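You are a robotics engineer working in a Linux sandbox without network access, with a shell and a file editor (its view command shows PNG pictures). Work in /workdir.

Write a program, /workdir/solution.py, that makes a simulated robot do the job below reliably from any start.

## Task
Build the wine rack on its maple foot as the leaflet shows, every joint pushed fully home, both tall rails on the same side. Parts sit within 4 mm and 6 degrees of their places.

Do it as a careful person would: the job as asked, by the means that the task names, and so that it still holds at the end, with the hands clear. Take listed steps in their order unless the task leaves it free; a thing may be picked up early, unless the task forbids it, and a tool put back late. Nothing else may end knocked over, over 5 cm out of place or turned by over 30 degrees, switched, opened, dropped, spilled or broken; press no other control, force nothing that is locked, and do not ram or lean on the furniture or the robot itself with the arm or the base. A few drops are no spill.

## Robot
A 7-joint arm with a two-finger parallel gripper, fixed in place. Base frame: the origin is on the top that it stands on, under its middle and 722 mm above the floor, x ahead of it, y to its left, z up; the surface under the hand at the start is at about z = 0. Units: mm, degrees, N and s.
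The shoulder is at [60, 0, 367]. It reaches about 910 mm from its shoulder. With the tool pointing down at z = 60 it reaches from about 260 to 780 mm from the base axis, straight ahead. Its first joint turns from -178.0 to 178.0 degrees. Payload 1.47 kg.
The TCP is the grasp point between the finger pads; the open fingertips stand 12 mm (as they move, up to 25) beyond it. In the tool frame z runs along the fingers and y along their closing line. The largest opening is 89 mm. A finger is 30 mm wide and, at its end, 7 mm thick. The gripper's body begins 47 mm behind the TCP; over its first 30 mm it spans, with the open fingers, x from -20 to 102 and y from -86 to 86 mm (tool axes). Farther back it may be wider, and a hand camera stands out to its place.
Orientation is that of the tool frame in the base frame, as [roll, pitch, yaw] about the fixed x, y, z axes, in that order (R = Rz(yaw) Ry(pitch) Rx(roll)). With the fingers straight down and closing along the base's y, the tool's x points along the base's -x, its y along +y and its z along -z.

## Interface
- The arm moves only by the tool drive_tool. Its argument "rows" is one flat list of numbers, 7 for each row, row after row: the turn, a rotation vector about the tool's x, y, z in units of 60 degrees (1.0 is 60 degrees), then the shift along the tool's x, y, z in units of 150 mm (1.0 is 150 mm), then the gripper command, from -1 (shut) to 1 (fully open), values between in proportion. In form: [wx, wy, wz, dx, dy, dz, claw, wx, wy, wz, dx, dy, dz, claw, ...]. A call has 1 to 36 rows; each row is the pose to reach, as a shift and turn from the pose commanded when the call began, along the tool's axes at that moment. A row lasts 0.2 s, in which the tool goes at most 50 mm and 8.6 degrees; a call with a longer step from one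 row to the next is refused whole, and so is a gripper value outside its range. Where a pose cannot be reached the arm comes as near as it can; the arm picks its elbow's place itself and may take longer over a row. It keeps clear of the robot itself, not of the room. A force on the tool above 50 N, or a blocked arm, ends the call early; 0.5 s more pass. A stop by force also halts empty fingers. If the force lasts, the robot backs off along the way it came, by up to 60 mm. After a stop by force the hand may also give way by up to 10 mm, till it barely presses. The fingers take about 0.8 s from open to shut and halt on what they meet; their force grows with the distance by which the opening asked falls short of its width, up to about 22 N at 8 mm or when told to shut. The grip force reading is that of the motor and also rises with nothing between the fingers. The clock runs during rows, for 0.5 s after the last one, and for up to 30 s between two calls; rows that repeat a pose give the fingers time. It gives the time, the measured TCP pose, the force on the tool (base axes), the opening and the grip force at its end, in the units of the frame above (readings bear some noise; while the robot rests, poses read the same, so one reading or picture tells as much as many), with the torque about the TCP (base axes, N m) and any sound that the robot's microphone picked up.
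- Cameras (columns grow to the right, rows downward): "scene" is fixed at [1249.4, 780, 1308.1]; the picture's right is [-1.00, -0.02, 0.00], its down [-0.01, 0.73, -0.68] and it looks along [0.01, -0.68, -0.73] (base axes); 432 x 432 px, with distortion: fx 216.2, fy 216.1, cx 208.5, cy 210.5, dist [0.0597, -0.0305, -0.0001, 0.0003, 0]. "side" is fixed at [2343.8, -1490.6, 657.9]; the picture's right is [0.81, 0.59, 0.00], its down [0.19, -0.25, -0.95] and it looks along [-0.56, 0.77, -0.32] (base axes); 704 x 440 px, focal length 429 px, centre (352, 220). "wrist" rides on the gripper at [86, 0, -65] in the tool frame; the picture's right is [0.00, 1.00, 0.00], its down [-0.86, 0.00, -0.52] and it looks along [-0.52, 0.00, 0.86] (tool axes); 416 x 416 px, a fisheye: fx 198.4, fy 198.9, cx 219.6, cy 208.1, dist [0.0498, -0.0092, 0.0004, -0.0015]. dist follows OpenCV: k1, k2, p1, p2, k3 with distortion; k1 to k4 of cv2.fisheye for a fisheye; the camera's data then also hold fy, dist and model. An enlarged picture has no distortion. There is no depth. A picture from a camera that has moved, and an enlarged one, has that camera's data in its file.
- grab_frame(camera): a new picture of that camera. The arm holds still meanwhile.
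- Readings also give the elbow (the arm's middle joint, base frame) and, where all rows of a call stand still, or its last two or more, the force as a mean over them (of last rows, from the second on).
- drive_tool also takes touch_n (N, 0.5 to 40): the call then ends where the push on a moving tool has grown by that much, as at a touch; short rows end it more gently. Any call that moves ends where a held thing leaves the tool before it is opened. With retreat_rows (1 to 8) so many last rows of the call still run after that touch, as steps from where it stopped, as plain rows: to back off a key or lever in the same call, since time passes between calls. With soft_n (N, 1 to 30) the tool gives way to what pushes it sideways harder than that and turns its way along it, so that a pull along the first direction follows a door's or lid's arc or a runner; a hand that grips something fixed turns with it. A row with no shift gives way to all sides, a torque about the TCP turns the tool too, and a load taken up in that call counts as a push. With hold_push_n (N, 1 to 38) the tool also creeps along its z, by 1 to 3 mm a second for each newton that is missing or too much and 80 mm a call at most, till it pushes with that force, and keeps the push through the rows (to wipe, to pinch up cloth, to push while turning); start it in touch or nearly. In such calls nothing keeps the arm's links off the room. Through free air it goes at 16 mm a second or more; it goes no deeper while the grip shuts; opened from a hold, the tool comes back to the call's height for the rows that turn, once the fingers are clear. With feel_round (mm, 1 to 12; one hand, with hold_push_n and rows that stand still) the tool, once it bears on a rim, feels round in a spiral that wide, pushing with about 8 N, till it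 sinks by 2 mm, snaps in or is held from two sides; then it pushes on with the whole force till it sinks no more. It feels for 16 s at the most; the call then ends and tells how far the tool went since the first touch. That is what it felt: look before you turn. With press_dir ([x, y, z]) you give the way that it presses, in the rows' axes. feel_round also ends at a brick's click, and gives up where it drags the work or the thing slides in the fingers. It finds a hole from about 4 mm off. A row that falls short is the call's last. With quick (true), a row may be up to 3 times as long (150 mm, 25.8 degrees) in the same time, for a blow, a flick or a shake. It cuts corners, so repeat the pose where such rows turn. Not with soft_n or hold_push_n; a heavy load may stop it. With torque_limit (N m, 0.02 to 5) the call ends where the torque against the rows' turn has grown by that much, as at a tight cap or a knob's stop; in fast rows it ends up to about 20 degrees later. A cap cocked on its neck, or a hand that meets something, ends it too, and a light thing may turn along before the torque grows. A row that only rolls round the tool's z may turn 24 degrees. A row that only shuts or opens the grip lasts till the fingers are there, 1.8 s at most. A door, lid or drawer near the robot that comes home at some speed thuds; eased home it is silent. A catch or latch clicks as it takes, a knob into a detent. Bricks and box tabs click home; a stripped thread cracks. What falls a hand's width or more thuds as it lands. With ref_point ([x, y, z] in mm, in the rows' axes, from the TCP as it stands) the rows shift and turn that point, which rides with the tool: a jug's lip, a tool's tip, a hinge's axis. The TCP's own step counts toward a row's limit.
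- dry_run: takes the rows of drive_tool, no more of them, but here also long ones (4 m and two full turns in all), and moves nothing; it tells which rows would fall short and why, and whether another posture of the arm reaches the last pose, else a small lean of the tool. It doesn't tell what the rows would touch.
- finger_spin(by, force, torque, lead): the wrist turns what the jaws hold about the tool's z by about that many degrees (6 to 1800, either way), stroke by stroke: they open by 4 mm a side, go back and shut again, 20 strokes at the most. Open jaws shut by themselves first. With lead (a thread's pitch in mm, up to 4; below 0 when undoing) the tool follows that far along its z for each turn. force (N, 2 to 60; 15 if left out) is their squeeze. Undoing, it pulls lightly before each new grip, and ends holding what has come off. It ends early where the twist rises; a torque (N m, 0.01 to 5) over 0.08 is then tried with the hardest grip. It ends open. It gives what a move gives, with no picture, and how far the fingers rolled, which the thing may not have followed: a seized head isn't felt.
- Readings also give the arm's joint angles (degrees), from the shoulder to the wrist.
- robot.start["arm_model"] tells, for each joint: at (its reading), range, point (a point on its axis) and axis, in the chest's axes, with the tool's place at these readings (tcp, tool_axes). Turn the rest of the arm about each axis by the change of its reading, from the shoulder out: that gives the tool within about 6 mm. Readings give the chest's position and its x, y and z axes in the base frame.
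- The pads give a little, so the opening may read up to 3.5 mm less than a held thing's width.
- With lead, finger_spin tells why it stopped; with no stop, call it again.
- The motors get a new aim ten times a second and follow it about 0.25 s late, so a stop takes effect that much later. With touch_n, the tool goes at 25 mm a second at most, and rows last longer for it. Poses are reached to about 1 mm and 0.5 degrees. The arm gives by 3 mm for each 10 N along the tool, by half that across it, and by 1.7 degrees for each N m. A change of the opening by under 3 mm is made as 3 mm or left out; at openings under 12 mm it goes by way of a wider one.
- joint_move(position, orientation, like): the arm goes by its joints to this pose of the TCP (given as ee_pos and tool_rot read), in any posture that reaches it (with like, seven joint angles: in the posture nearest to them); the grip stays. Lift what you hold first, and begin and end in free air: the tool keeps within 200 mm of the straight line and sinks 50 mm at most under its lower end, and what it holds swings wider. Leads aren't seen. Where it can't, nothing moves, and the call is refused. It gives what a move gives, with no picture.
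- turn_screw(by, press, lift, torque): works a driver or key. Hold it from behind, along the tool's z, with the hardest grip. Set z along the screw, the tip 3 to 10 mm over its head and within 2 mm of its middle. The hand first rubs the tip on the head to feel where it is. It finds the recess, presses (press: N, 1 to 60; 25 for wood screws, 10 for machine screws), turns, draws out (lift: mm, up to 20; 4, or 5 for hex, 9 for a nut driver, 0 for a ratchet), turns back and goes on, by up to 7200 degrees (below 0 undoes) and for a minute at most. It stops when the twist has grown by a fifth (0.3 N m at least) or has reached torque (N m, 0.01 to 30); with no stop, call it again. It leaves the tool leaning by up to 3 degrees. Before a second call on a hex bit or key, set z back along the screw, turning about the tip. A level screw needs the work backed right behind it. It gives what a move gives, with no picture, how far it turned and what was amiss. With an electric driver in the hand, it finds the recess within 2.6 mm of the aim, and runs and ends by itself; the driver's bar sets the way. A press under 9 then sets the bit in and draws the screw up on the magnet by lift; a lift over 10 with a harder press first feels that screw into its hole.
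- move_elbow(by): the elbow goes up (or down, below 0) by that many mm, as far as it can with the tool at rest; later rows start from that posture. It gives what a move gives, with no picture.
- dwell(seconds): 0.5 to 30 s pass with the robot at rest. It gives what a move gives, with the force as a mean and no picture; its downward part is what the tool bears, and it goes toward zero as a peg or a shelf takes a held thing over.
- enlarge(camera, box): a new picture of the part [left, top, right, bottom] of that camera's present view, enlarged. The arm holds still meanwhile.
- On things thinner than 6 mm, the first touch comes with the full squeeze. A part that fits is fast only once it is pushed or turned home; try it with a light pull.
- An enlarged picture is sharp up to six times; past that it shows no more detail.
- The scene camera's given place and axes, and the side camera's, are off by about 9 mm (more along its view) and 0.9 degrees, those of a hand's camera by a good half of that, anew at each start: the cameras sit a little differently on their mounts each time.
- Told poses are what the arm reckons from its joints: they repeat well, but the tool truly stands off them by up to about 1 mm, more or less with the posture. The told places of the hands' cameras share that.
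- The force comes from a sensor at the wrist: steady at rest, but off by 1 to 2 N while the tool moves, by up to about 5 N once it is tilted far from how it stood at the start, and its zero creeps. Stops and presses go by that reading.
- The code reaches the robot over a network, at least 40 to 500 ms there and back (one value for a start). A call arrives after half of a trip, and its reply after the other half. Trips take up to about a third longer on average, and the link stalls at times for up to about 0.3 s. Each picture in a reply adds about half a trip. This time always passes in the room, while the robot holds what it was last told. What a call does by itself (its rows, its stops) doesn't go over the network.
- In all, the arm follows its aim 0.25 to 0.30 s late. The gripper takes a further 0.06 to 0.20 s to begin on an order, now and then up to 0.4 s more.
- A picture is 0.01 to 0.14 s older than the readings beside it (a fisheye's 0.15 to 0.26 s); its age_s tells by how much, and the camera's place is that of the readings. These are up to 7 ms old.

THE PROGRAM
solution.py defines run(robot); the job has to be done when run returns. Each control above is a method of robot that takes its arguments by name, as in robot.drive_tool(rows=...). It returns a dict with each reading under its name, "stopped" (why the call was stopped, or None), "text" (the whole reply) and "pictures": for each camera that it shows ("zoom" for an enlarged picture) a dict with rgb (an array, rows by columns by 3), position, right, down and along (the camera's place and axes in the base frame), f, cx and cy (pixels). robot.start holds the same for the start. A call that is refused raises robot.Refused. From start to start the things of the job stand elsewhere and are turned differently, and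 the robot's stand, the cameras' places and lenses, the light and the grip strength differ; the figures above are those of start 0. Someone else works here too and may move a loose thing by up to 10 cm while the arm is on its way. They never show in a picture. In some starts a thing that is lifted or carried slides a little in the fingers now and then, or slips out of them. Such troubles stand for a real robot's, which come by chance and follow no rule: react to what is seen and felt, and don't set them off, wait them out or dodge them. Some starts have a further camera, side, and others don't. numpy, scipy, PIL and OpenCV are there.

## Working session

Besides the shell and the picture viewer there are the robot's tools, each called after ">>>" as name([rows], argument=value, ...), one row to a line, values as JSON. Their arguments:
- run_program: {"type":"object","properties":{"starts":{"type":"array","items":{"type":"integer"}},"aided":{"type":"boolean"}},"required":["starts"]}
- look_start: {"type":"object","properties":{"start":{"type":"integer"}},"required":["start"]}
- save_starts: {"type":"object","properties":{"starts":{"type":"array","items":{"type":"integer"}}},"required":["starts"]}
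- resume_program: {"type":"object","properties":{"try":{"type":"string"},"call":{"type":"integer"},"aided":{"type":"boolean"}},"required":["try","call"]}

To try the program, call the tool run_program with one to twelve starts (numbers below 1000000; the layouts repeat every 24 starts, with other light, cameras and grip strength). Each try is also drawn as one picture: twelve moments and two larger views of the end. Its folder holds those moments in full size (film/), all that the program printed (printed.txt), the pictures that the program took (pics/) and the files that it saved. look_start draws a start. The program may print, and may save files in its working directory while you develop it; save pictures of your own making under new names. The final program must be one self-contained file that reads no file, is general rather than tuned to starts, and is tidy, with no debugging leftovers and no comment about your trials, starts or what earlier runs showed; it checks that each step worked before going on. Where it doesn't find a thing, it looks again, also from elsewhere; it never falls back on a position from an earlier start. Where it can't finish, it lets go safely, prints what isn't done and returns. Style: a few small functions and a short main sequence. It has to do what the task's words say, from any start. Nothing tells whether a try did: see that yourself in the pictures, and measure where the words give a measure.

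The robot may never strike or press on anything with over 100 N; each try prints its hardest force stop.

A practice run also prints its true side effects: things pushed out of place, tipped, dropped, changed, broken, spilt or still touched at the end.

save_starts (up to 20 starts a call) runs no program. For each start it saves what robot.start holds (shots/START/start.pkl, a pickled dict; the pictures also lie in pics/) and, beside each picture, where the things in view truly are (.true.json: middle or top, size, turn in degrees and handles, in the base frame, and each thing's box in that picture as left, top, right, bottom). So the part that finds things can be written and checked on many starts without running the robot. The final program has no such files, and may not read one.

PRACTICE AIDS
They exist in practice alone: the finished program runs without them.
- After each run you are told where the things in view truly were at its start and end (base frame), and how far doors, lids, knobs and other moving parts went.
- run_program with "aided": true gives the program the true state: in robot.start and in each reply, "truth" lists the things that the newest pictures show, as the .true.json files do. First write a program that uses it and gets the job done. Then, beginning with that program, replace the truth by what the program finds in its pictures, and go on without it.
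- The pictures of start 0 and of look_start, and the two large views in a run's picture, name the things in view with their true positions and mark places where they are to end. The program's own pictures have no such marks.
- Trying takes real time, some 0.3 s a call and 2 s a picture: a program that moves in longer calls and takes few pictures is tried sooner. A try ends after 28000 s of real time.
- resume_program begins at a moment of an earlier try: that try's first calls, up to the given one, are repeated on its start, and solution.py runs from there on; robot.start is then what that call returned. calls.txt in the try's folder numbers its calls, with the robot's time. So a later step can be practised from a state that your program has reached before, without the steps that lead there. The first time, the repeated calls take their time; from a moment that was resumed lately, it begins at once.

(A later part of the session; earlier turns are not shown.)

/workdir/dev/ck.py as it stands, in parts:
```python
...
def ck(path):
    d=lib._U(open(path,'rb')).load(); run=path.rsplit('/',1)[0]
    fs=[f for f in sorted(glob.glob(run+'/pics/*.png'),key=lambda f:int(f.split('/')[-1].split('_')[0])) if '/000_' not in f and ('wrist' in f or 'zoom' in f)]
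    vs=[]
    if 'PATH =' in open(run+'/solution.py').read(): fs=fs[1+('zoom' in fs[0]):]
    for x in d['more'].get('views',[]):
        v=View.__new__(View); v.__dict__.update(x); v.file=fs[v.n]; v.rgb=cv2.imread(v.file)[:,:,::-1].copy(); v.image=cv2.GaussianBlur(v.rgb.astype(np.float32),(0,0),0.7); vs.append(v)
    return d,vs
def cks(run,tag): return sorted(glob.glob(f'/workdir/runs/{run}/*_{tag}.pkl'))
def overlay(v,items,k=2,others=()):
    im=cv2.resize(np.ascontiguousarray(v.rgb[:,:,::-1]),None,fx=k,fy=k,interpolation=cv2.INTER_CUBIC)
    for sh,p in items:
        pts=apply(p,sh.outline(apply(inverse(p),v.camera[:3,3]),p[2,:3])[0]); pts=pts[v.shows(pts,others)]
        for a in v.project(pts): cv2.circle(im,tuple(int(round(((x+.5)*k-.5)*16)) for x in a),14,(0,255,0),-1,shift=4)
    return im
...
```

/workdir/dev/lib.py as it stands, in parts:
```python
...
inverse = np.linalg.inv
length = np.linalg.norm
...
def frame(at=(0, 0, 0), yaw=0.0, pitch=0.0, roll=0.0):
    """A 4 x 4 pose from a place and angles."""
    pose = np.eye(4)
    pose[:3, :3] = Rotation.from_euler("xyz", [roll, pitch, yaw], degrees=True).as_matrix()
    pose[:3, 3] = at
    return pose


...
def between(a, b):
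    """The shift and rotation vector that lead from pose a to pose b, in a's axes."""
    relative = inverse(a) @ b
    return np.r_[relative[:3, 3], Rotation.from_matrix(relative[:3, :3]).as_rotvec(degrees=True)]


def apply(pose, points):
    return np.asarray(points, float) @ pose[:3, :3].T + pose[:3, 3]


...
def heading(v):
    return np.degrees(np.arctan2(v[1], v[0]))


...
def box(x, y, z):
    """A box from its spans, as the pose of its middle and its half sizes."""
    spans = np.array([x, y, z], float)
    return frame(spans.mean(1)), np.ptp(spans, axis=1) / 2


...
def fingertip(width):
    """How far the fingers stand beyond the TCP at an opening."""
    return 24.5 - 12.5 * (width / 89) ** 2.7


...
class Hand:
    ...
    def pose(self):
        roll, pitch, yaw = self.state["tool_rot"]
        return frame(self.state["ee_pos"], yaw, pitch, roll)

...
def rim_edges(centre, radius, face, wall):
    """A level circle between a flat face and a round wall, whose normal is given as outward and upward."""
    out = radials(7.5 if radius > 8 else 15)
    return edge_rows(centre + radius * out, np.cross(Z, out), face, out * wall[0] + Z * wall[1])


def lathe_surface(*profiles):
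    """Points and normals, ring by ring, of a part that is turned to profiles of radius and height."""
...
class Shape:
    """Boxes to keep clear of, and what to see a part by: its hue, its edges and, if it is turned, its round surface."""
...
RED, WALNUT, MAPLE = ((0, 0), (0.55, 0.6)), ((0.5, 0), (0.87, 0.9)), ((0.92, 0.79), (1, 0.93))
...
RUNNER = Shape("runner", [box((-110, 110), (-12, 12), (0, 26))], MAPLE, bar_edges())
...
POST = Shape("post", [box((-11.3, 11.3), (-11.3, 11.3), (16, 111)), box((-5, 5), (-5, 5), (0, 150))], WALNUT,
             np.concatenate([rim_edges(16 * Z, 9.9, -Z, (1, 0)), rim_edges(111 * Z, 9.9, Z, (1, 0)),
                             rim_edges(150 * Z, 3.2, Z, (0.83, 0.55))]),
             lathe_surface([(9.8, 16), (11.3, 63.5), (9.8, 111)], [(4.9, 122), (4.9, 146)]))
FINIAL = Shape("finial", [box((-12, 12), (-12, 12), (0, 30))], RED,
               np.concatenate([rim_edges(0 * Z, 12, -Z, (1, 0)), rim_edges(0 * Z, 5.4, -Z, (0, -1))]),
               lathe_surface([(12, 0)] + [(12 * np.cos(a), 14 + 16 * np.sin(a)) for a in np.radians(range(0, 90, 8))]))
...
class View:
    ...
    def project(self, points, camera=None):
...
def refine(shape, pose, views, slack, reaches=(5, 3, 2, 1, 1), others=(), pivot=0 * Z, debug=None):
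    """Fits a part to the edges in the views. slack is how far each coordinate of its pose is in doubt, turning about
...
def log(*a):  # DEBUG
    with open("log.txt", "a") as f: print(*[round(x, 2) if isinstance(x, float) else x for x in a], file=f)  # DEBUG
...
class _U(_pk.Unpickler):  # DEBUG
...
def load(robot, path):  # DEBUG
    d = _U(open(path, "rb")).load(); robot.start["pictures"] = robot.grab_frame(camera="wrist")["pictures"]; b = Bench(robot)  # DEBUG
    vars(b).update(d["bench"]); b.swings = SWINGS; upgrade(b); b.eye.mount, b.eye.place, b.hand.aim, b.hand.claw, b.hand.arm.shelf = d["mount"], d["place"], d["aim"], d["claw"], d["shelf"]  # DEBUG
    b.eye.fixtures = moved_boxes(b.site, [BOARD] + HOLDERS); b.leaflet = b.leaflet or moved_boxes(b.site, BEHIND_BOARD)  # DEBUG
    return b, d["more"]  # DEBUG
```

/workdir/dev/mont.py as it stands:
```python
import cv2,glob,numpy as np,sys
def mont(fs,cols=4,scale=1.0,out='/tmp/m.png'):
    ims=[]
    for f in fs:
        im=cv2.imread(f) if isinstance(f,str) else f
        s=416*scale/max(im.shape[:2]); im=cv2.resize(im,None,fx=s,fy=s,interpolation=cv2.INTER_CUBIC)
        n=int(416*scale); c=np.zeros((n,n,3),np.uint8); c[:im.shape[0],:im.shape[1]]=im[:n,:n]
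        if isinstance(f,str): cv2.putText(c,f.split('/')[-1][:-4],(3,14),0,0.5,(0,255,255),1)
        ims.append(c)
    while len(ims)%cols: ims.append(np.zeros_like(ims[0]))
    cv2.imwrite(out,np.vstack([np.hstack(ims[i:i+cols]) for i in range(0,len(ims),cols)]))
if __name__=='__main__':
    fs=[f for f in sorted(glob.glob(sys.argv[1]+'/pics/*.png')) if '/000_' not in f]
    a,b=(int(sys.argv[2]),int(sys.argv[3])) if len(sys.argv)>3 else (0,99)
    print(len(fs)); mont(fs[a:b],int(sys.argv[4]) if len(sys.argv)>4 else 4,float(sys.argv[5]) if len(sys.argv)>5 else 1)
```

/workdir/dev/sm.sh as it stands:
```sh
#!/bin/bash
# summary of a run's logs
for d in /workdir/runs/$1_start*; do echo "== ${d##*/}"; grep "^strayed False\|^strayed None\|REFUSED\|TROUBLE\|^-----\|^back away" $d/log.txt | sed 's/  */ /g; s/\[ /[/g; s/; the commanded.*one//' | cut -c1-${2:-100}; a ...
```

>>> run_program(starts=[3000,3001,3002,3005,3007,3008,3014,3015,3018,3019])

```text
start 3000: the program ran to its end; ended at 768 s after 514 calls; force stops 0; side effects: none; picture: runs/080_start3000/film.png
truly, at the start (base frame, mm): tall notched rail middle [375.0, -585.0, 45.0], turned 180.0 degrees; low scalloped rail middle [375.0, -641.0, 35.0], turned 180.0 degrees; notched maple runner middle [346.0, -203.0, 25.0], turned -91.0 degrees; tall notched rail middle [375.0, -697.0, 45.0], turned 180.0 degrees; low scalloped rail middle [375.0, -753.0, 35.0], turned 180.0 degrees; notched maple runner middle [375.0, -143.0, 25.0], turned 90.0 degrees; turned walnut post middle [480.0, -22.0, 89.0], turned 90.0 degrees; red finial middle [249.0, -63.0, 27.0], turned 15.0 degrees; turned walnut post middle [410.0, -22.0, 89.0], turned 90.0 degrees; red finial middle [526.0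, -158.0, 27.0], turned -174.0 degrees; turned walnut post middle [340.0, -22.0, 89.0], turned 90.0 degrees; red finial middle [455.0, -85.0, 27.0], turned 143.0 degrees; turned walnut post middle [270.0, -22.0, 89.0], turned 90.0 degrees; red finial middle [156.0, -116.0, 12.0], turned 25.0 degrees; wine rack leaflet middle [38.0, -415.0, 133.0], turned 107.0 degrees; maple rack foot middle [345.0, -390.0, 25.0], turned 90.0 degrees
truly, at the end (base frame, mm): tall notched rail middle [405.0, -389.0, 45.0], turned 90.0 degrees; low scalloped rail middle [285.0, -389.0, 35.0], turned 90.0 degrees; notched maple runner middle [346.0, -519.0, 146.0], turned -90.0 degrees; tall notched rail middle [405.0, -388.0, 166.0], turned -90.0 degrees; low scalloped rail middle [285.0, -389.0, 156.0], turned -90.0 degrees; notched maple runner middle [345.0, -259.0, 146.0], turned 90.0 degrees; turned walnut post middle [439.0, -518.0, 97.0], turned 24.0 degrees; red finial middle [253.0, -519.0, 174.0], turned -58.0 degrees; turned walnut post middle [438.0, -258.0, 97.0], turned 60.0 degrees; red finial middle [439.0, -518.0, 174.0], turned -174.0 degrees; turned walnut post middle [253.0, -519.0, 97.0], turned 32.0 degrees; turned walnut post middle [252.0, -259.0, 97.0], turned 30.0 degrees; red finial middle [252.0, -259.0, 174.0], turned 150.0 degrees; maple rack foot middle [345.0, -388.0, 25.0], turned 90.0 degrees; wine rack parts board middle [375.0, -390.0, 15.0], turned 90.0 degrees; wine rack leaflet middle [38.0, -415.0, 133.0], turned 107.0 degrees
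The rack is built.

start 3001: the program ran to its end; ended at 783 s after 512 calls; force stops 0; side effects: none; picture: runs/080_start3001/film.png
truly, at the start (base frame, mm): tall notched rail middle [679.0, -148.0, 45.0], turned -135.0 degrees; low scalloped rail middle [755.0, -185.0, 35.0], turned -135.0 degrees; notched maple runner middle [587.0, 159.0, 25.0], turned -143.0 degrees; tall notched rail middle [758.0, -228.0, 45.0], turned -135.0 degrees; low scalloped rail middle [798.0, -267.0, 35.0], turned -135.0 degrees; notched maple runner middle [365.0, 99.0, 25.0], turned 125.0 degrees; turned walnut post middle [355.0, 324.0, 89.0], turned 135.0 degrees; red finial middle [440.0, 287.0, 27.0], turned 121.0 degrees; turned walnut post middle [305.0, 274.0, 89.0], turned 135.0 degrees; red finial middle [247.0, 153.0, 27.0], turned 56.0 degrees; turned walnut post middle [256.0, 225.0, 89.0], turned 135.0 degrees; red finial middle [300.0, 180.0, 27.0], turned 135.0 degrees; turned walnut post middle [206.0, 175.0, 89.0], turned 135.0 degrees; red finial middle [274.0, 105.0, 27.0], turned 53.0 degrees; maple rack foot middle [520.0, -32.0, 25.0], turned 135.0 degrees; wine rack parts board middle [541.0, -11.0, 15.0], turned 135.0 degrees
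truly, at the end (base frame, mm): tall notched rail middle [562.0, 12.0, 45.0], turned 135.0 degrees; low scalloped rail middle [476.0, -73.0, 35.0], turned -45.0 degrees; notched maple runner middle [611.0, -123.0, 146.0], turned -45.0 degrees; tall notched rail middle [562.0, 11.0, 166.0], turned -45.0 degrees; low scalloped rail middle [477.0, -74.0, 156.0], turned -45.0 degrees; notched maple runner middle [427.0, 61.0, 146.0], turned 135.0 degrees; turned walnut post middle [677.0, -57.0, 97.0], turned 90.0 degrees; red finial middle [677.0, -57.0, 174.0], turned 121.0 degrees; turned walnut post middle [493.0, 127.0, 97.0], turned 105.0 degrees; red finial middle [361.0, -5.0, 174.0], turned -34.0 degrees; turned walnut post middle [545.0, -188.0, 97.0], turned 77.0 degrees; red finial middle [493.0, 127.0, 174.0], turned 137.0 degrees; turned walnut post middle [361.0, -5.0, 97.0], turned 90.0 degrees; red finial middle [545.0, -189.0, 174.0], turned 39.0 degrees; maple rack foot middle [519.0, -31.0, 25.0], turned 135.0 degrees; wine rack parts board middle [541.0, -11.0, 15.0], turned 135.0 degrees
The rack is built.

start 3002: the program ran to its end; ended at 736 s after 513 calls; force stops 0; side effects: none; picture: runs/080_start3002/film.png
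truly, at the start (base frame, mm): tall notched rail middle [375.0, -585.0, 45.0], turned 180.0 degrees; low scalloped rail middle [375.0, -641.0, 35.0], turned 180.0 degrees; notched maple runner middle [375.0, -200.0, 25.0], turned 90.0 degrees; tall notched rail middle [375.0, -697.0, 45.0], turned 180.0 degrees; low scalloped rail middle [375.0, -753.0, 35.0], turned 180.0 degrees; notched maple runner middle [375.0, -143.0, 25.0], turned 90.0 degrees; turned walnut post middle [480.0, -22.0, 89.0], turned 90.0 degrees; red finial middle [522.0, -10.0, 27.0], turned -174.0 degrees; turned walnut post middle [410.0, -22.0, 89.0], turned 90.0 degrees; red finial middle [239.0, -179.0, 27.0], turned 2.0 degrees; turned walnut post middle [340.0, -22.0, 89.0], turned 90.0 degrees; red finial middle [386.0, -71.0, 27.0], turned 140.0 degrees; turned walnut post middle [270.0, -22.0, 89.0], turned 90.0 degrees; red finial middle [281.0, 22.0, 15.0], turned -147.0 degrees; maple rack foot middle [345.0, -390.0, 25.0], turned 90.0 degrees; wine rack parts board middle [375.0, -390.0, 15.0], turned 90.0 degrees
truly, at the end (base frame, mm): tall notched rail middle [404.0, -390.0, 45.0], turned 90.0 degrees; low scalloped rail middle [284.0, -390.0, 35.0], turned 90.0 degrees; notched maple runner middle [345.0, -520.0, 146.0], turned 90.0 degrees; tall notched rail middle [404.0, -390.0, 166.0], turned -90.0 degrees; low scalloped rail middle [284.0, -390.0, 156.0], turned -90.0 degrees; notched maple runner middle [344.0, -260.0, 146.0], turned 90.0 degrees; turned walnut post middle [438.0, -520.0, 97.0], turned 37.0 degrees; red finial middle [252.0, -520.0, 174.0], turned 172.0 degrees; turned walnut post middle [437.0, -260.0, 97.0], turned 60.0 degrees; red finial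 middle [437.0, -260.0, 174.0], turned -19.0 degrees; turned walnut post middle [252.0, -520.0, 97.0], turned 13.0 degrees; red finial middle [438.0, -520.0, 174.0], turned 142.0 degrees; turned walnut post middle [251.0, -260.0, 97.0], turned 31.0 degrees; red finial middle [250.0, -260.0, 174.0], turned -13.0 degrees; maple rack foot middle [344.0, -390.0, 25.0], turned 90.0 degrees; wine rack parts board middle [375.0, -390.0, 15.0], turned 90.0 degrees
The rack is built.

start 3005: the program ran to its end; ended at 729 s after 518 calls; force stops 0; side effects: none; picture: runs/080_start3005/film.png
truly, at the start (base frame, mm): tall notched rail middle [608.0, -78.0, 45.0], turned -135.0 degrees; low scalloped rail middle [648.0, -117.0, 35.0], turned -135.0 degrees; notched maple runner middle [336.0, 195.0, 25.0], turned 135.0 degrees; tall notched rail middle [687.0, -157.0, 45.0], turned -135.0 degrees; low scalloped rail middle [727.0, -196.0, 35.0], turned -135.0 degrees; notched maple runner middle [295.0, 235.0, 25.0], turned 135.0 degrees; turned walnut post middle [284.0, 395.0, 89.0], turned 135.0 degrees; red finial middle [505.0, 226.0, 27.0], turned 180.0 degrees; turned walnut post middle [235.0, 345.0, 89.0], turned 135.0 degrees; red finial middle [312.0, 430.0, 27.0], turned -68.0 degrees; turned walnut post middle [185.0, 296.0, 89.0], turned 135.0 degrees; red finial middle [457.0, 255.0, 27.0], turned -15.0 degrees; turned walnut post middle [136.0, 246.0, 89.0], turned 135.0 degrees; red finial middle [419.0, 337.0, 27.0], turned 86.0 degrees; wine rack leaflet middle [319.0, -264.0, 133.0], turned 118.0 degrees; maple rack foot middle [449.0, 39.0, 25.0], turned 135.0 degrees
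truly, at the end (base frame, mm): tall notched rail middle [490.0, 81.0, 45.0], turned 135.0 degrees; low scalloped rail middle [405.0, -4.0, 35.0], turned -45.0 degrees; notched maple runner middle [539.0, -53.0, 146.0], turned -45.0 degrees; tall notched rail middle [490.0, 81.0, 166.0], turned -45.0 degrees; low scalloped rail middle [405.0, -3.0, 156.0], turned -45.0 degrees; notched maple runner middle [356.0, 131.0, 146.0], turned 135.0 degrees; turned walnut post middle [605.0, 12.0, 97.0], turned 76.0 degrees; red finial middle [605.0, 13.0, 174.0], turned 180.0 degrees; turned walnut post middle [421.0, 196.0, 97.0], turned 105.0 degrees; red finial middle [290.0, 66.0, 174.0], turned 95.0 degrees; turned walnut post middle [474.0, -119.0, 97.0], turned 58.0 degrees; red finial middle [421.0, 197.0, 174.0], turned 1.0 degrees; turned walnut post middle [290.0, 65.0, 97.0], turned 75.0 degrees; red finial middle [474.0, -118.0, 174.0], turned 55.0 degrees; maple rack foot middle [447.0, 39.0, 25.0], turned 135.0 degrees; wine rack parts board middle [470.0, 60.0, 15.0], turned 135.0 degrees
The rack is built.

start 3007: the program ran to its end; ended at 823 s after 529 calls; force stops 0; side effects: none; picture: runs/080_start3007/film.png
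truly, at the start (base frame, mm): tall notched rail middle [679.0, -148.0, 45.0], turned -135.0 degrees; low scalloped rail middle [718.0, -188.0, 35.0], turned -135.0 degrees; notched maple runner middle [406.0, 124.0, 25.0], turned 135.0 degrees; tall notched rail middle [758.0, -228.0, 45.0], turned -135.0 degrees; low scalloped rail middle [798.0, -267.0, 35.0], turned -135.0 degrees; notched maple runner middle [366.0, 164.0, 25.0], turned 135.0 degrees; turned walnut post middle [355.0, 324.0, 89.0], turned 135.0 degrees; red finial middle [541.0, 154.0, 27.0], turned -122.0 degrees; turned walnut post middle [305.0, 274.0, 89.0], turned 135.0 degrees; red finial middle [305.0, -20.0, 15.0], turned 134.0 degrees; turned walnut post middle [256.0, 225.0, 89.0], turned 135.0 degrees; red finial middle [385.0, 292.0, 27.0], turned -176.0 degrees; turned walnut post middle [206.0, 175.0, 89.0], turned 135.0 degrees; red finial middle [255.0, 58.0, 27.0], turned -164.0 degrees; maple rack foot middle [520.0, -32.0, 25.0], turned 135.0 degrees; wine rack parts board middle [541.0, -11.0, 15.0], turned 135.0 degrees
truly, at the end (base frame, mm): tall notched rail middle [561.0, 11.0, 45.0], turned 135.0 degrees; low scalloped rail middle [477.0, -74.0, 35.0], turned 135.0 degrees; notched maple runner middle [611.0, -123.0, 146.0], turned 135.0 degrees; tall notched rail middle [561.0, 11.0, 166.0], turned -45.0 degrees; low scalloped rail middle [477.0, -74.0, 156.0], turned -45.0 degrees; notched maple runner middle [426.0, 60.0, 146.0], turned 135.0 degrees; turned walnut post middle [677.0, -56.0, 97.0], turned 91.0 degrees; red finial middle [676.0, -56.0, 174.0], turned -94.0 degrees; turned walnut post middle [491.0, 126.0, 97.0], turned 105.0 degrees; red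 finial middle [491.0, 126.0, 174.0], turned -179.0 degrees; turned walnut post middle [546.0, -189.0, 97.0], turned 76.0 degrees; red finial middle [547.0, -189.0, 174.0], turned -117.0 degrees; turned walnut post middle [361.0, -6.0, 97.0], turned 90.0 degrees; red finial middle [361.0, -6.0, 174.0], turned -163.0 degrees; maple rack foot middle [519.0, -31.0, 25.0], turned 135.0 degrees; wine rack parts board middle [541.0, -11.0, 15.0], turned 135.0 degrees
The rack is built.

start 3008: the program ran to its end; ended at 833 s after 543 calls; force stops 0; side effects: none; picture: runs/080_start3008/film.png
truly, at the start (base frame, mm): tall notched rail middle [375.0, -585.0, 45.0], turned 180.0 degrees; low scalloped rail middle [372.0, -670.0, 35.0], turned 0.0 degrees; notched maple runner middle [375.0, -200.0, 25.0], turned 90.0 degrees; tall notched rail middle [375.0, -697.0, 45.0], turned 180.0 degrees; low scalloped rail middle [375.0, -753.0, 35.0], turned 180.0 degrees; notched maple runner middle [446.0, -95.0, 25.0], turned -85.0 degrees; turned walnut post middle [480.0, -22.0, 89.0], turned 90.0 degrees; red finial middle [261.0, -97.0, 27.0], turned 147.0 degrees; turned walnut post middle [410.0, -22.0, 89.0], turned 90.0 degrees; red finial middle [515.0, -259.0, 27.0], turned -152.0 degrees; turned walnut post middle [340.0, -22.0, 89.0], turned 90.0 degrees; red finial middle [379.0, 43.0, 12.0], turned -28.0 degrees; turned walnut post middle [270.0, -22.0, 89.0], turned 90.0 degrees; red finial middle [203.0, -99.0, 15.0], turned 104.0 degrees; maple rack foot middle [345.0, -390.0, 25.0], turned 90.0 degrees; wine rack parts board middle [375.0, -390.0, 15.0], turned 90.0 degrees
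truly, at the end (base frame, mm): tall notched rail middle [403.0, -389.0, 45.0], turned 90.0 degrees; low scalloped rail middle [284.0, -389.0, 35.0], turned -90.0 degrees; notched maple runner middle [345.0, -519.0, 146.0], turned 90.0 degrees; tall notched rail middle [404.0, -389.0, 166.0], turned 90.0 degrees; low scalloped rail middle [284.0, -389.0, 156.0], turned -90.0 degrees; notched maple runner middle [343.0, -259.0, 146.0], turned 90.0 degrees; turned walnut post middle [438.0, -518.0, 97.0], turned 31.0 degrees; red finial middle [252.0, -520.0, 174.0], turned 146.0 degrees; turned walnut post middle [436.0, -259.0, 97.0], turned 60.0 degrees; red finial middle [436.0, -258.0, 174.0], turned -136.0 degrees; turned walnut post middle [252.0, -520.0, 97.0], turned 13.0 degrees; red finial middle [438.0, -518.0, 174.0], turned 151.0 degrees; turned walnut post middle [250.0, -259.0, 97.0], turned 28.0 degrees; red finial middle [250.0, -259.0, 174.0], turned 76.0 degrees; maple rack foot middle [344.0, -389.0, 25.0], turned 90.0 degrees; wine rack parts board middle [375.0, -390.0, 15.0], turned 90.0 degrees
The rack is built.

start 3014: the program ran to its end; ended at 791 s after 528 calls; force stops 0; side effects: none; picture: runs/080_start3014/film.png
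truly, at the start (base frame, mm): tall notched rail middle [375.0, -585.0, 45.0], turned 180.0 degrees; low scalloped rail middle [375.0, -641.0, 35.0], turned 180.0 degrees; notched maple runner middle [375.0, -200.0, 25.0], turned 90.0 degrees; tall notched rail middle [375.0, -697.0, 45.0], turned 180.0 degrees; low scalloped rail middle [375.0, -753.0, 35.0], turned 180.0 degrees; notched maple runner middle [375.0, -143.0, 25.0], turned 90.0 degrees; turned walnut post middle [480.0, -22.0, 89.0], turned 90.0 degrees; red finial middle [549.0, -238.0, 15.0], turned -154.0 degrees; turned walnut post middle [410.0, -22.0, 89.0], turned 90.0 degrees; red finial middle [549.0, -352.0, 15.0], turned -15.0 degrees; turned walnut post middle [340.0, -22.0, 89.0], turned 90.0 degrees; red finial middle [508.0, -284.0, 27.0], turned -108.0 degrees; turned walnut post middle [270.0, -22.0, 89.0], turned 90.0 degrees; red finial middle [201.0, -234.0, 15.0], turned -66.0 degrees; maple rack foot middle [345.0, -390.0, 25.0], turned 90.0 degrees; wine rack parts board middle [375.0, -390.0, 15.0], turned 90.0 degrees
truly, at the end (base frame, mm): tall notched rail middle [404.0, -389.0, 45.0], turned 90.0 degrees; low scalloped rail middle [283.0, -389.0, 35.0], turned 90.0 degrees; notched maple runner middle [344.0, -519.0, 146.0], turned 90.0 degrees; tall notched rail middle [404.0, -389.0, 166.0], turned -90.0 degrees; low scalloped rail middle [284.0, -389.0, 156.0], turned -90.0 degrees; notched maple runner middle [344.0, -259.0, 146.0], turned -90.0 degrees; turned walnut post middle [437.0, -519.0, 97.0], turned 31.0 degrees; red finial middle [251.0, -519.0, 174.0], turned 25.0 degrees; turned walnut post middle [437.0, -259.0, 97.0], turned 60.0 degrees;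 red finial middle [437.0, -519.0, 174.0], turned -37.0 degrees; turned walnut post middle [251.0, -519.0, 97.0], turned 13.0 degrees; red finial middle [437.0, -260.0, 174.0], turned -90.0 degrees; turned walnut post middle [251.0, -259.0, 97.0], turned 31.0 degrees; red finial middle [251.0, -259.0, 174.0], turned 126.0 degrees; maple rack foot middle [344.0, -389.0, 25.0], turned 90.0 degrees; wine rack parts board middle [375.0, -390.0, 15.0], turned 90.0 degrees
The rack is built.

start 3015: the program ran to its end; ended at 727 s after 509 calls; force stops 0; side effects: none; picture: runs/080_start3015/film.png
truly, at the start (base frame, mm): tall notched rail middle [679.0, -148.0, 45.0], turned -135.0 degrees; low scalloped rail middle [718.0, -188.0, 35.0], turned -135.0 degrees; notched maple runner middle [406.0, 124.0, 25.0], turned 135.0 degrees; tall notched rail middle [758.0, -228.0, 45.0], turned -135.0 degrees; low scalloped rail middle [798.0, -267.0, 35.0], turned -135.0 degrees; notched maple runner middle [366.0, 164.0, 25.0], turned 135.0 degrees; turned walnut post middle [355.0, 324.0, 89.0], turned 135.0 degrees; red finial middle [197.0, 117.0, 27.0], turned 66.0 degrees; turned walnut post middle [305.0, 274.0, 89.0], turned 135.0 degrees; red finial middle [591.0, 96.0, 27.0], turned -62.0 degrees; turned walnut post middle [256.0, 225.0, 89.0], turned 135.0 degrees; red finial middle [506.0, 224.0, 27.0], turned 150.0 degrees; turned walnut post middle [206.0, 175.0, 89.0], turned 135.0 degrees; red finial middle [306.0, 169.0, 27.0], turned -167.0 degrees; maple rack foot middle [520.0, -32.0, 25.0], turned 135.0 degrees; wine rack parts board middle [541.0, -11.0, 15.0], turned 135.0 degrees
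truly, at the end (base frame, mm): tall notched rail middle [561.0, 11.0, 45.0], turned 135.0 degrees; low scalloped rail middle [476.0, -74.0, 35.0], turned 135.0 degrees; notched maple runner middle [609.0, -123.0, 146.0], turned 135.0 degrees; tall notched rail middle [560.0, 11.0, 166.0], turned -45.0 degrees; low scalloped rail middle [475.0, -73.0, 156.0], turned -45.0 degrees; notched maple runner middle [426.0, 61.0, 146.0], turned 135.0 degrees; turned walnut post middle [676.0, -58.0, 97.0], turned 90.0 degrees; red finial middle [536.0, -223.0, 24.0], turned 41.0 degrees; turned walnut post middle [492.0, 127.0, 97.0], turned 104.0 degrees; red finial middle [579.0, 34.0, 27.0], turned -66.0 degrees; turned walnut post middle [544.0, -189.0, 97.0], turned 78.0 degrees; red finial middle [676.0, -58.0, 174.0], turned 148.0 degrees; turned walnut post middle [360.0, -4.0, 97.0], turned 89.0 degrees; red finial middle [492.0, 127.0, 174.0], turned -168.0 degrees; maple rack foot middle [518.0, -31.0, 25.0], turned 135.0 degrees; wine rack leaflet middle [337.0, -306.0, 133.0], turned 137.0 degrees
Trying again: a finial is not where it was
Trying again: a finial has turned in the fingers
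Trying again: there is no place to put down a finial
Trying again: there is no place to put down a finial
Trying again: there is no place to put down a finial
Trying again: there is no place to put down a finial
Trying again: there is no place to put down a finial
Trying again: there is no place to put down a finial
Trying again: there is no place to put down a finial
Trying again: there is no place to put down a finial
Trying again: there is no place to put down a finial
Trying again: there is no place to put down a finial
Trying again: there is no place to put down a finial
Giving up: there is no place to put down a finial
Not fitted: 2 x finial

start 3018: the program ran to its end; ended at 893 s after 472 calls; force stops 0; side effects: none; picture: runs/080_start3018/film.png
truly, at the start (base frame, mm): tall notched rail middle [375.0, -585.0, 45.0], turned 180.0 degrees; low scalloped rail middle [375.0, -641.0, 35.0], turned 180.0 degrees; notched maple runner middle [375.0, -200.0, 25.0], turned 90.0 degrees; tall notched rail middle [375.0, -697.0, 45.0], turned 180.0 degrees; low scalloped rail middle [375.0, -753.0, 35.0], turned 180.0 degrees; notched maple runner middle [375.0, -143.0, 25.0], turned 90.0 degrees; turned walnut post middle [480.0, -22.0, 89.0], turned 90.0 degrees; red finial middle [520.0, -179.0, 27.0], turned 78.0 degrees; turned walnut post middle [410.0, -22.0, 89.0], turned 90.0 degrees; red finial middle [534.0, -306.0, 27.0], turned -160.0 degrees; turned walnut post middle [340.0, -22.0, 89.0], turned 90.0 degrees; red finial middle [529.0, -52.0, 27.0], turned -168.0 degrees; turned walnut post middle [270.0, -22.0, 89.0], turned 90.0 degrees; red finial middle [188.0, -101.0, 12.0], turned -118.0 degrees; wine rack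 parts board middle [375.0, -390.0, 15.0], turned 90.0 degrees; maple rack foot middle [345.0, -390.0, 25.0], turned 90.0 degrees
truly, at the end (base frame, mm): tall notched rail middle [403.0, -387.0, 45.0], turned 91.0 degrees; low scalloped rail middle [284.0, -388.0, 35.0], turned 91.0 degrees; notched maple runner middle [345.0, -517.0, 146.0], turned 90.0 degrees; tall notched rail middle [404.0, -387.0, 166.0], turned -89.0 degrees; low scalloped rail middle [284.0, -388.0, 156.0], turned -89.0 degrees; notched maple runner middle [343.0, -257.0, 146.0], turned 91.0 degrees; turned walnut post middle [438.0, -517.0, 97.0], turned 32.0 degrees; red finial middle [436.0, -256.0, 174.0], turned 79.0 degrees; turned walnut post middle [436.0, -256.0, 97.0], turned 59.0 degrees; red finial middle [438.0, -517.0, 174.0], turned -143.0 degrees; turned walnut post middle [252.0, -518.0, 97.0], turned 14.0 degrees; red finial middle [252.0, -518.0, 174.0], turned -175.0 degrees; turned walnut post middle [249.0, -258.0, 97.0], turned 44.0 degrees; red finial middle [188.0, -101.0, 12.0], turned -118.0 degrees; wine rack leaflet middle [68.0, -456.0, 133.0], turned 86.0 degrees; maple rack foot middle [344.0, -387.0, 25.0], turned 91.0 degrees
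Trying again: a finial has turned in the fingers
Trying again: there is no place to put down a finial
Trying again: there is no place to put down a finial
Trying again: there is no place to put down a finial
Trying again: there is no place to put down a finial
Trying again: there is no place to put down a finial
Trying again: there is no place to put down a finial
Trying again: there is no place to put down a finial
Trying again: there is no place to put down a finial
Trying again: there is no place to put down a finial
Trying again: there is no place to put down a finial
Trying again: there is no place to put down a finial
Giving up: there is no place to put down a finial
Not fitted: 2 x finial

start 3019: the program ran to its end; ended at 759 s after 506 calls; force stops 0; side effects: none; picture: runs/080_start3019/film.png
truly, at the start (base frame, mm): tall notched rail middle [375.0, -535.0, 45.0], turned 180.0 degrees; low scalloped rail middle [375.0, -591.0, 35.0], turned 180.0 degrees; notched maple runner middle [375.0, -150.0, 25.0], turned 90.0 degrees; tall notched rail middle [375.0, -647.0, 45.0], turned 180.0 degrees; low scalloped rail middle [375.0, -703.0, 35.0], turned 180.0 degrees; notched maple runner middle [554.0, -146.0, 13.0], turned 178.0 degrees; turned walnut post middle [480.0, 28.0, 89.0], turned 90.0 degrees; red finial middle [510.0, -323.0, 27.0], turned -134.0 degrees; turned walnut post middle [410.0, 28.0, 89.0], turned 90.0 degrees; red finial middle [266.0, -86.0, 27.0], turned 87.0 degrees; turned walnut post middle [340.0, 28.0, 89.0], turned 90.0 degrees; red finial middle [450.0, -64.0, 27.0], turned 40.0 degrees; turned walnut post middle [270.0, 28.0, 89.0], turned 90.0 degrees; red finial middle [459.0, -114.0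, 27.0], turned 180.0 degrees
truly, at the end (base frame, mm): tall notched rail middle [405.0, -339.0, 45.0], turned 90.0 degrees; low scalloped rail middle [284.0, -339.0, 35.0], turned 90.0 degrees; notched maple runner middle [345.0, -209.0, 146.0], turned -90.0 degrees; tall notched rail middle [405.0, -339.0, 166.0], turned 90.0 degrees; low scalloped rail middle [285.0, -339.0, 156.0], turned -90.0 degrees; notched maple runner middle [344.0, -469.0, 146.0], turned -90.0 degrees; turned walnut post middle [437.0, -469.0, 97.0], turned 45.0 degrees; red finial middle [437.0, -469.0, 174.0], turned -122.0 degrees; turned walnut post middle [438.0, -209.0, 97.0], turned 59.0 degrees; red finial middle [253.0, -208.0, 174.0], turned 75.0 degrees; turned walnut post middle [251.0, -469.0, 97.0], turned 14.0 degrees; red finial middle [251.0, -469.0, 174.0], turned 41.0 degrees; turned walnut post middle [252.0, -209.0, 97.0], turned 31.0 degrees; maple rack foot middle [344.0, -339.0, 25.0], turned 90.0 degrees; wine rack parts board middle [375.0, -340.0, 15.0], turned 90.0 degrees; wine rack leaflet middle [72.0, -458.0, 133.0], turned 98.0 degrees
The rack is built.
```

```bash
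cd /workdir/runs; ../dev/sm.sh 080 90 | grep -v "no place"; for s in 3015 3018; do echo "#### $s"; tac 080_start$s/log.txt | sed '/^=====/q' | tac | sed 's/  */ /g' | grep -v "no place" | cut -c1-170; done
```

```text
== 080_start3000
----- finial [-189. 274. -1.] False [-19.72 -1.58 -16.54 -41.92 56.51 -24.25] 52 55 0 52 5
== 080_start3001
finial down 9.91;finial down 9.74;== 080_start3002
== 080_start3005
== 080_start3007
----- finial [-144. 160. 2.] True [-3.31 5.73 -31.15 -10.47 -18.13 -59.37] 34 35 0 28 55 0
== 080_start3008
----- tall rail [30. -307. 33.] True [-44.81 0. -73.33 -0. 32. -0. ] 22 55 0 28 55 0 166.7
finial down 10.53;== 080_start3014
----- finial [-144. 156. 2.] True [-0.42 0. -29.73 -0. -10. 0. ] 28 35 0 28 55 0 200.1
== 080_start3015
TROUBLE 531.1 [141. 40. 82.] a finial is not where it was
TROUBLE 683.0 [-93. -130. 228.] a finial has turned in the fingers
finial down 12.99;== 080_start3018
TROUBLE 829.6 [-92. -127. 215.] a finial has turned in the fingers
finial down 11.52;== 080_start3019
#### 3015
===== finial [-124. 335. 12.] True [ 1.55 -1.55 -43.22 -11.78 -28.43 -43.95] 40 55 0 34 55 0 651.5
inspect finial [-0.36 -0.41 0.96 0.06 0.03 0. ] 0.94
gripped 23.7 28.1 [ 0.2 -0.4 0.6]
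lifted 23.7 [-0.2 -0.3 -0.5] 25.67 26.0 667.2
gentle [ 5. 0. -5. -0. 1. -0. -1.] 94.65 94.93
gentle [ 6. 0. -6. 0. 1. -0. -1.] 118.34 119.21
in hand [ 0.05 0.43 1. 0.01 -0. -0. ] 0.92 [ 0.98 0.43 1.37 0.01 -0.26 -0. ] 0.94 23.7
support runner [ 0.13 1.39 0.05 0. -0.02 -0.06] 0.96
down 12.99 [ -5.12 0.46 -12.04 -0.19 0.5 -0. ] [0.6 0.3 3.5] 23.0 stopped in row 1: 
in hand [-0.03 -0.31 -0.35 -0.01 0. -0. ] 0.55 [ 11.26 0.28 2.01 0.01 -24.96 0. ] 0.74 23.0
support runner [-0.73 0.41 -0.11 0.01 -0.01 0.05] 0.92
TROUBLE 683.0 [ -93. -130. 228.] a finial has turned in the fingers
#### 3018
===== finial [184. 338. 15.] True [ 0. 0. -27.5 -0. 0. 0. ] 40 55 0 40 55 0 786.4
inspect finial [-1.02 -0.54 -1.04 0.02 0.16 -0. ] 0.95
gripped 23.2 28.3 [-0.1 0. -0.1]
lifted 23.2 [-0.2 0. -0.2] 26.14 26.0 805.6
in hand [-0.57 -0.1 -0. -0. 0. -0. ] 0.94 [-1.58 -0.08 -0.74 0. 0.72 -0. ] 0.94 23.2
support runner [-0.44 0.21 -0.02 0. -0.02 0.24] 0.88
down 11.52 [ 0.93 1.08 -11.52 -0.2 0.1 0.1 ] [ 0.7 -0.4 -0.9] 23.2 stopped in row 1: 
in hand [-0.01 -0.06 -0.19 -0. 0. 0. ] 0.66 [-2.75 -0.06 0.62 0. 12.2 -0. ] 0.95 23.2
support runner [-0.29 0.01 -0.02 0. -0.02 -0.03] 0.91
TROUBLE 829.6 [ -92. -127. 215.] a finial has turned in the fingers
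```

```bash
cd /workdir/dev; export OMP_NUM_THREADS=1 OPENBLAS_NUM_THREADS=1; cat > t49.py <<'EOF'
from ck import *
import pickle
lib.log=lambda *a:None
rows=[]
for run in sorted(glob.glob('/workdir/runs/080_start*')+glob.glob('/workdir/runs/075_start*')):
    name=run.split('/')[-1]; L=open(run+'/log.txt').read().splitlines()
    idx=[i for i,l in enumerate(L) if l.startswith('in hand')]; fs=cks(name,'measure')
    assert len(idx)==len(fs)
    for f,i in zip(fs,idx):
        d=lib._U(open(f,'rb')).load(); part=d['more']['part']
        if part.shape is not FINIAL or L[i-1].startswith('down'): continue
        nxt=[l.split() for l in L[i+1:i+5]]; down=next((float(w[1]) for w in nxt if w[0]=='down'),None); pushed=next((float(w[1]) for w in nxt if w[0]=='pushed'),np.nan)
        if down is None: continue
        d,vs=ck(f); part=d['more']['part']; inh=d['bench']['in_hand']; pivot=apply(inverse(inh),[0,0,fingertip(0)-10]); g={}
        lib.SWELL=0.25; a=refine(FINIAL,part.pose,vs,[1,1,1,.2,.1,0],pivot=pivot,debug=g); sw=g['swell']
        lib.SWELL=0.003; b=refine(FINIAL,a.pose,vs[:1],[5,5,5,.2,.1,0],pivot=pivot,debug=g)
        c=refine(FINIAL,a.pose,vs[:1],[5,5,5,.2,8,0],pivot=pivot,debug=g)
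        lib.SWELL=0.25
        pitch=between(frame(roll=180),inverse(inh))[4]
        rows.append((name[9:],pitch,down,pushed,*between(part.pose,a.pose)[[0,1,2]],sw,*between(a.pose,b.pose)[[0,2]],b.support,*between(a.pose,c.pose)[[0,2,4]],c.support))
pickle.dump(rows,open('/tmp/rows.pkl','wb'))
R=np.array([r[1:] for r in rows]); ok=R[:,1]<4
print('cols pitch down pushed | dx dy dz swell | fixed-size dx dz sup | +tilt dx dz tilt sup')
print('mean ok',R[ok].mean(0)); print('std ok ',R[ok].std(0))
for r in rows:
    if r[2]>4: print(r[0],np.array(r[1:]))
print('corr with pushed',np.corrcoef(R[ok].T)[2])
EOF
python -W ignore t49.py
```

```text
cols pitch down pushed | dx dy dz swell | fixed-size dx dz sup | +tilt dx dz tilt sup
mean ok [ 0.22 -0.2  -0.86 -0.41  0.28  0.19 -0.06 -0.26 -0.22  0.95 -0.25  0.1   1.23  0.95]
std ok  [22.45  0.68  0.95  0.38  0.38  0.37  0.08  0.5   0.48  0.01  0.5   0.53  1.26  0.02]
2404 [ 0.   12.15   nan  0.17  0.45 -0.34  0.04  0.08  0.02  0.95  0.32  0.76  2.23  0.95]
2409 [-20.    11.89    nan   0.22   0.3    0.25   0.11   2.34   0.94   0.93   2.22   0.99   0.72   0.94]
2412 [-20.     8.85   3.65   0.     0.23   0.5    0.05   0.38   0.19   0.95   0.31   0.21   0.4    0.95]
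3001 [-10.     9.91    nan  -1.61  -0.37   2.7    0.14   1.15   0.84   0.94   1.2    1.47   3.15   0.94]
3008 [70.   10.53   nan -0.48 -0.38  0.14  0.19 -0.63  1.73  0.94 -0.66  1.97 -0.3   0.94]
3015 [-30.    12.99    nan   0.05   0.43   1.     0.18   3.02   1.11   0.92   2.98   1.12   0.26   0.92]
3018 [ 0.   11.52   nan -0.57 -0.1  -0.   -0.16 -0.5  -0.4   0.95 -0.32  0.49  3.23  0.94]
corr with pushed [-0.22  0.78  1.    0.19 -0.01  0.02 -0.18 -0.07 -0.22 -0.13 -0.19 -0.42  0.01 -0.02]
```

```bash
cd /workdir/dev; export OMP_NUM_THREADS=1 OPENBLAS_NUM_THREADS=1; cat > t50.py <<'EOF'
from ck import *
lib.log=lambda *a:None
PEG=Shape('peg',[box((-5,5),(-5,5),(0,13))],WALNUT,rim_edges(13*Z,3.2,Z,(0.83,0.55)),lathe_surface([(4.9,0),(4.9,9)]))
rows=[];ims=[]
for run in sorted(glob.glob('/workdir/runs/080_start*')+glob.glob('/workdir/runs/075_start*')):
    name=run.split('/')[-1]; L=open(run+'/log.txt').read().splitlines()
    idx=[i for i,l in enumerate(L) if l.startswith('in hand')]; fs=cks(name,'measure')
    for f,i in zip(fs,idx):
        d=lib._U(open(f,'rb')).load(); part=d['more']['part']
        if part.shape is not FINIAL or L[i-1].startswith('down'): continue
        nxt=[l.split() for l in L[i+1:i+5]]; down=next((float(w[1]) for w in nxt if w[0]=='down'),None)
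        if down is None: continue
        d,vs=ck(f); part=d['more']['part']; r=d['more']['supports'][0]; parts=d['bench']['parts']
        others=[b for p in parts if p is not r and p.shape is not POST for b in p.boxes]
        fit=refine(RUNNER,r.pose,vs,[1.5,1.5,.7,.1,.1,.5],others=others+[b for p in parts if p.shape is POST for b in p.boxes])
        at=min((apply(fit.pose,[x,0,26]) for x in(-93,93)),key=lambda a:length(a-part.middle)); seat=frame(at,heading(part.pose[:3,0])); g={}
        lib.SWELL=.1; p=refine(PEG,seat,vs,[1.5,1.5,.05,0,0,0],(3,2,1,1),others=others,debug=g); lib.SWELL=.25
        pitch=between(frame(roll=180),inverse(d['bench']['in_hand']))[4]
        rows.append((name[9:],pitch,down,*between(seat,p.pose)[:2],p.support,len(g.get('good',[])),fit.support,between(r.pose,fit.pose)[2]))
        if down>4:
            v=vs[1]; im=overlay(v,[(PEG,seat),(RUNNER,fit.pose)],k=4); c=(v.project(at[None]+8*Z)[0]*4).astype(int).clip(140,416*4-140); ims.append(im[c[1]-140:c[1]+140,c[0]-140:c[0]+140].copy())
R=np.array([r[1:] for r in rows]); ok=(R[:,1]<4)&(R[:,4]>.5)
print('pitch down | dx dy sup n | runner sup dz', ok.sum(), len(R)); print('mean ok',R[ok].mean(0)); print('std ok ',R[ok].std(0))
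for r in rows:
    if r[2]>4: print(r[0],np.array(r[1:]))
mont(ims,4,1,'/tmp/a.png')
EOF
python -W ignore t50.py
```

```text
pitch down | dx dy sup n | runner sup dz 62 76
mean ok [-5.08 -0.14 -0.15  0.01  0.84 32.06  0.93  0.02]
std ok  [16.05  0.57  0.47  0.17  0.08  4.27  0.03  0.17]
2404 [ 0.   12.15 -0.49  0.25  0.89 33.    0.9   0.31]
2409 [-20.    11.89   1.02   0.38   0.69  29.     0.94  -0.16]
2412 [-20.     8.85   0.22  -0.08   0.69  29.     0.87  -0.03]
3001 [-10.     9.91   0.58   0.15   0.88  29.     0.88   0.11]
3008 [70.   10.53  0.    0.    0.    0.    0.96  0.31]
3015 [-30.    12.99   0.29  -0.66   0.82  30.     0.96   0.05]
3018 [ 0.   11.52 -0.5   0.14  0.9  37.    0.88 -0.02]
```

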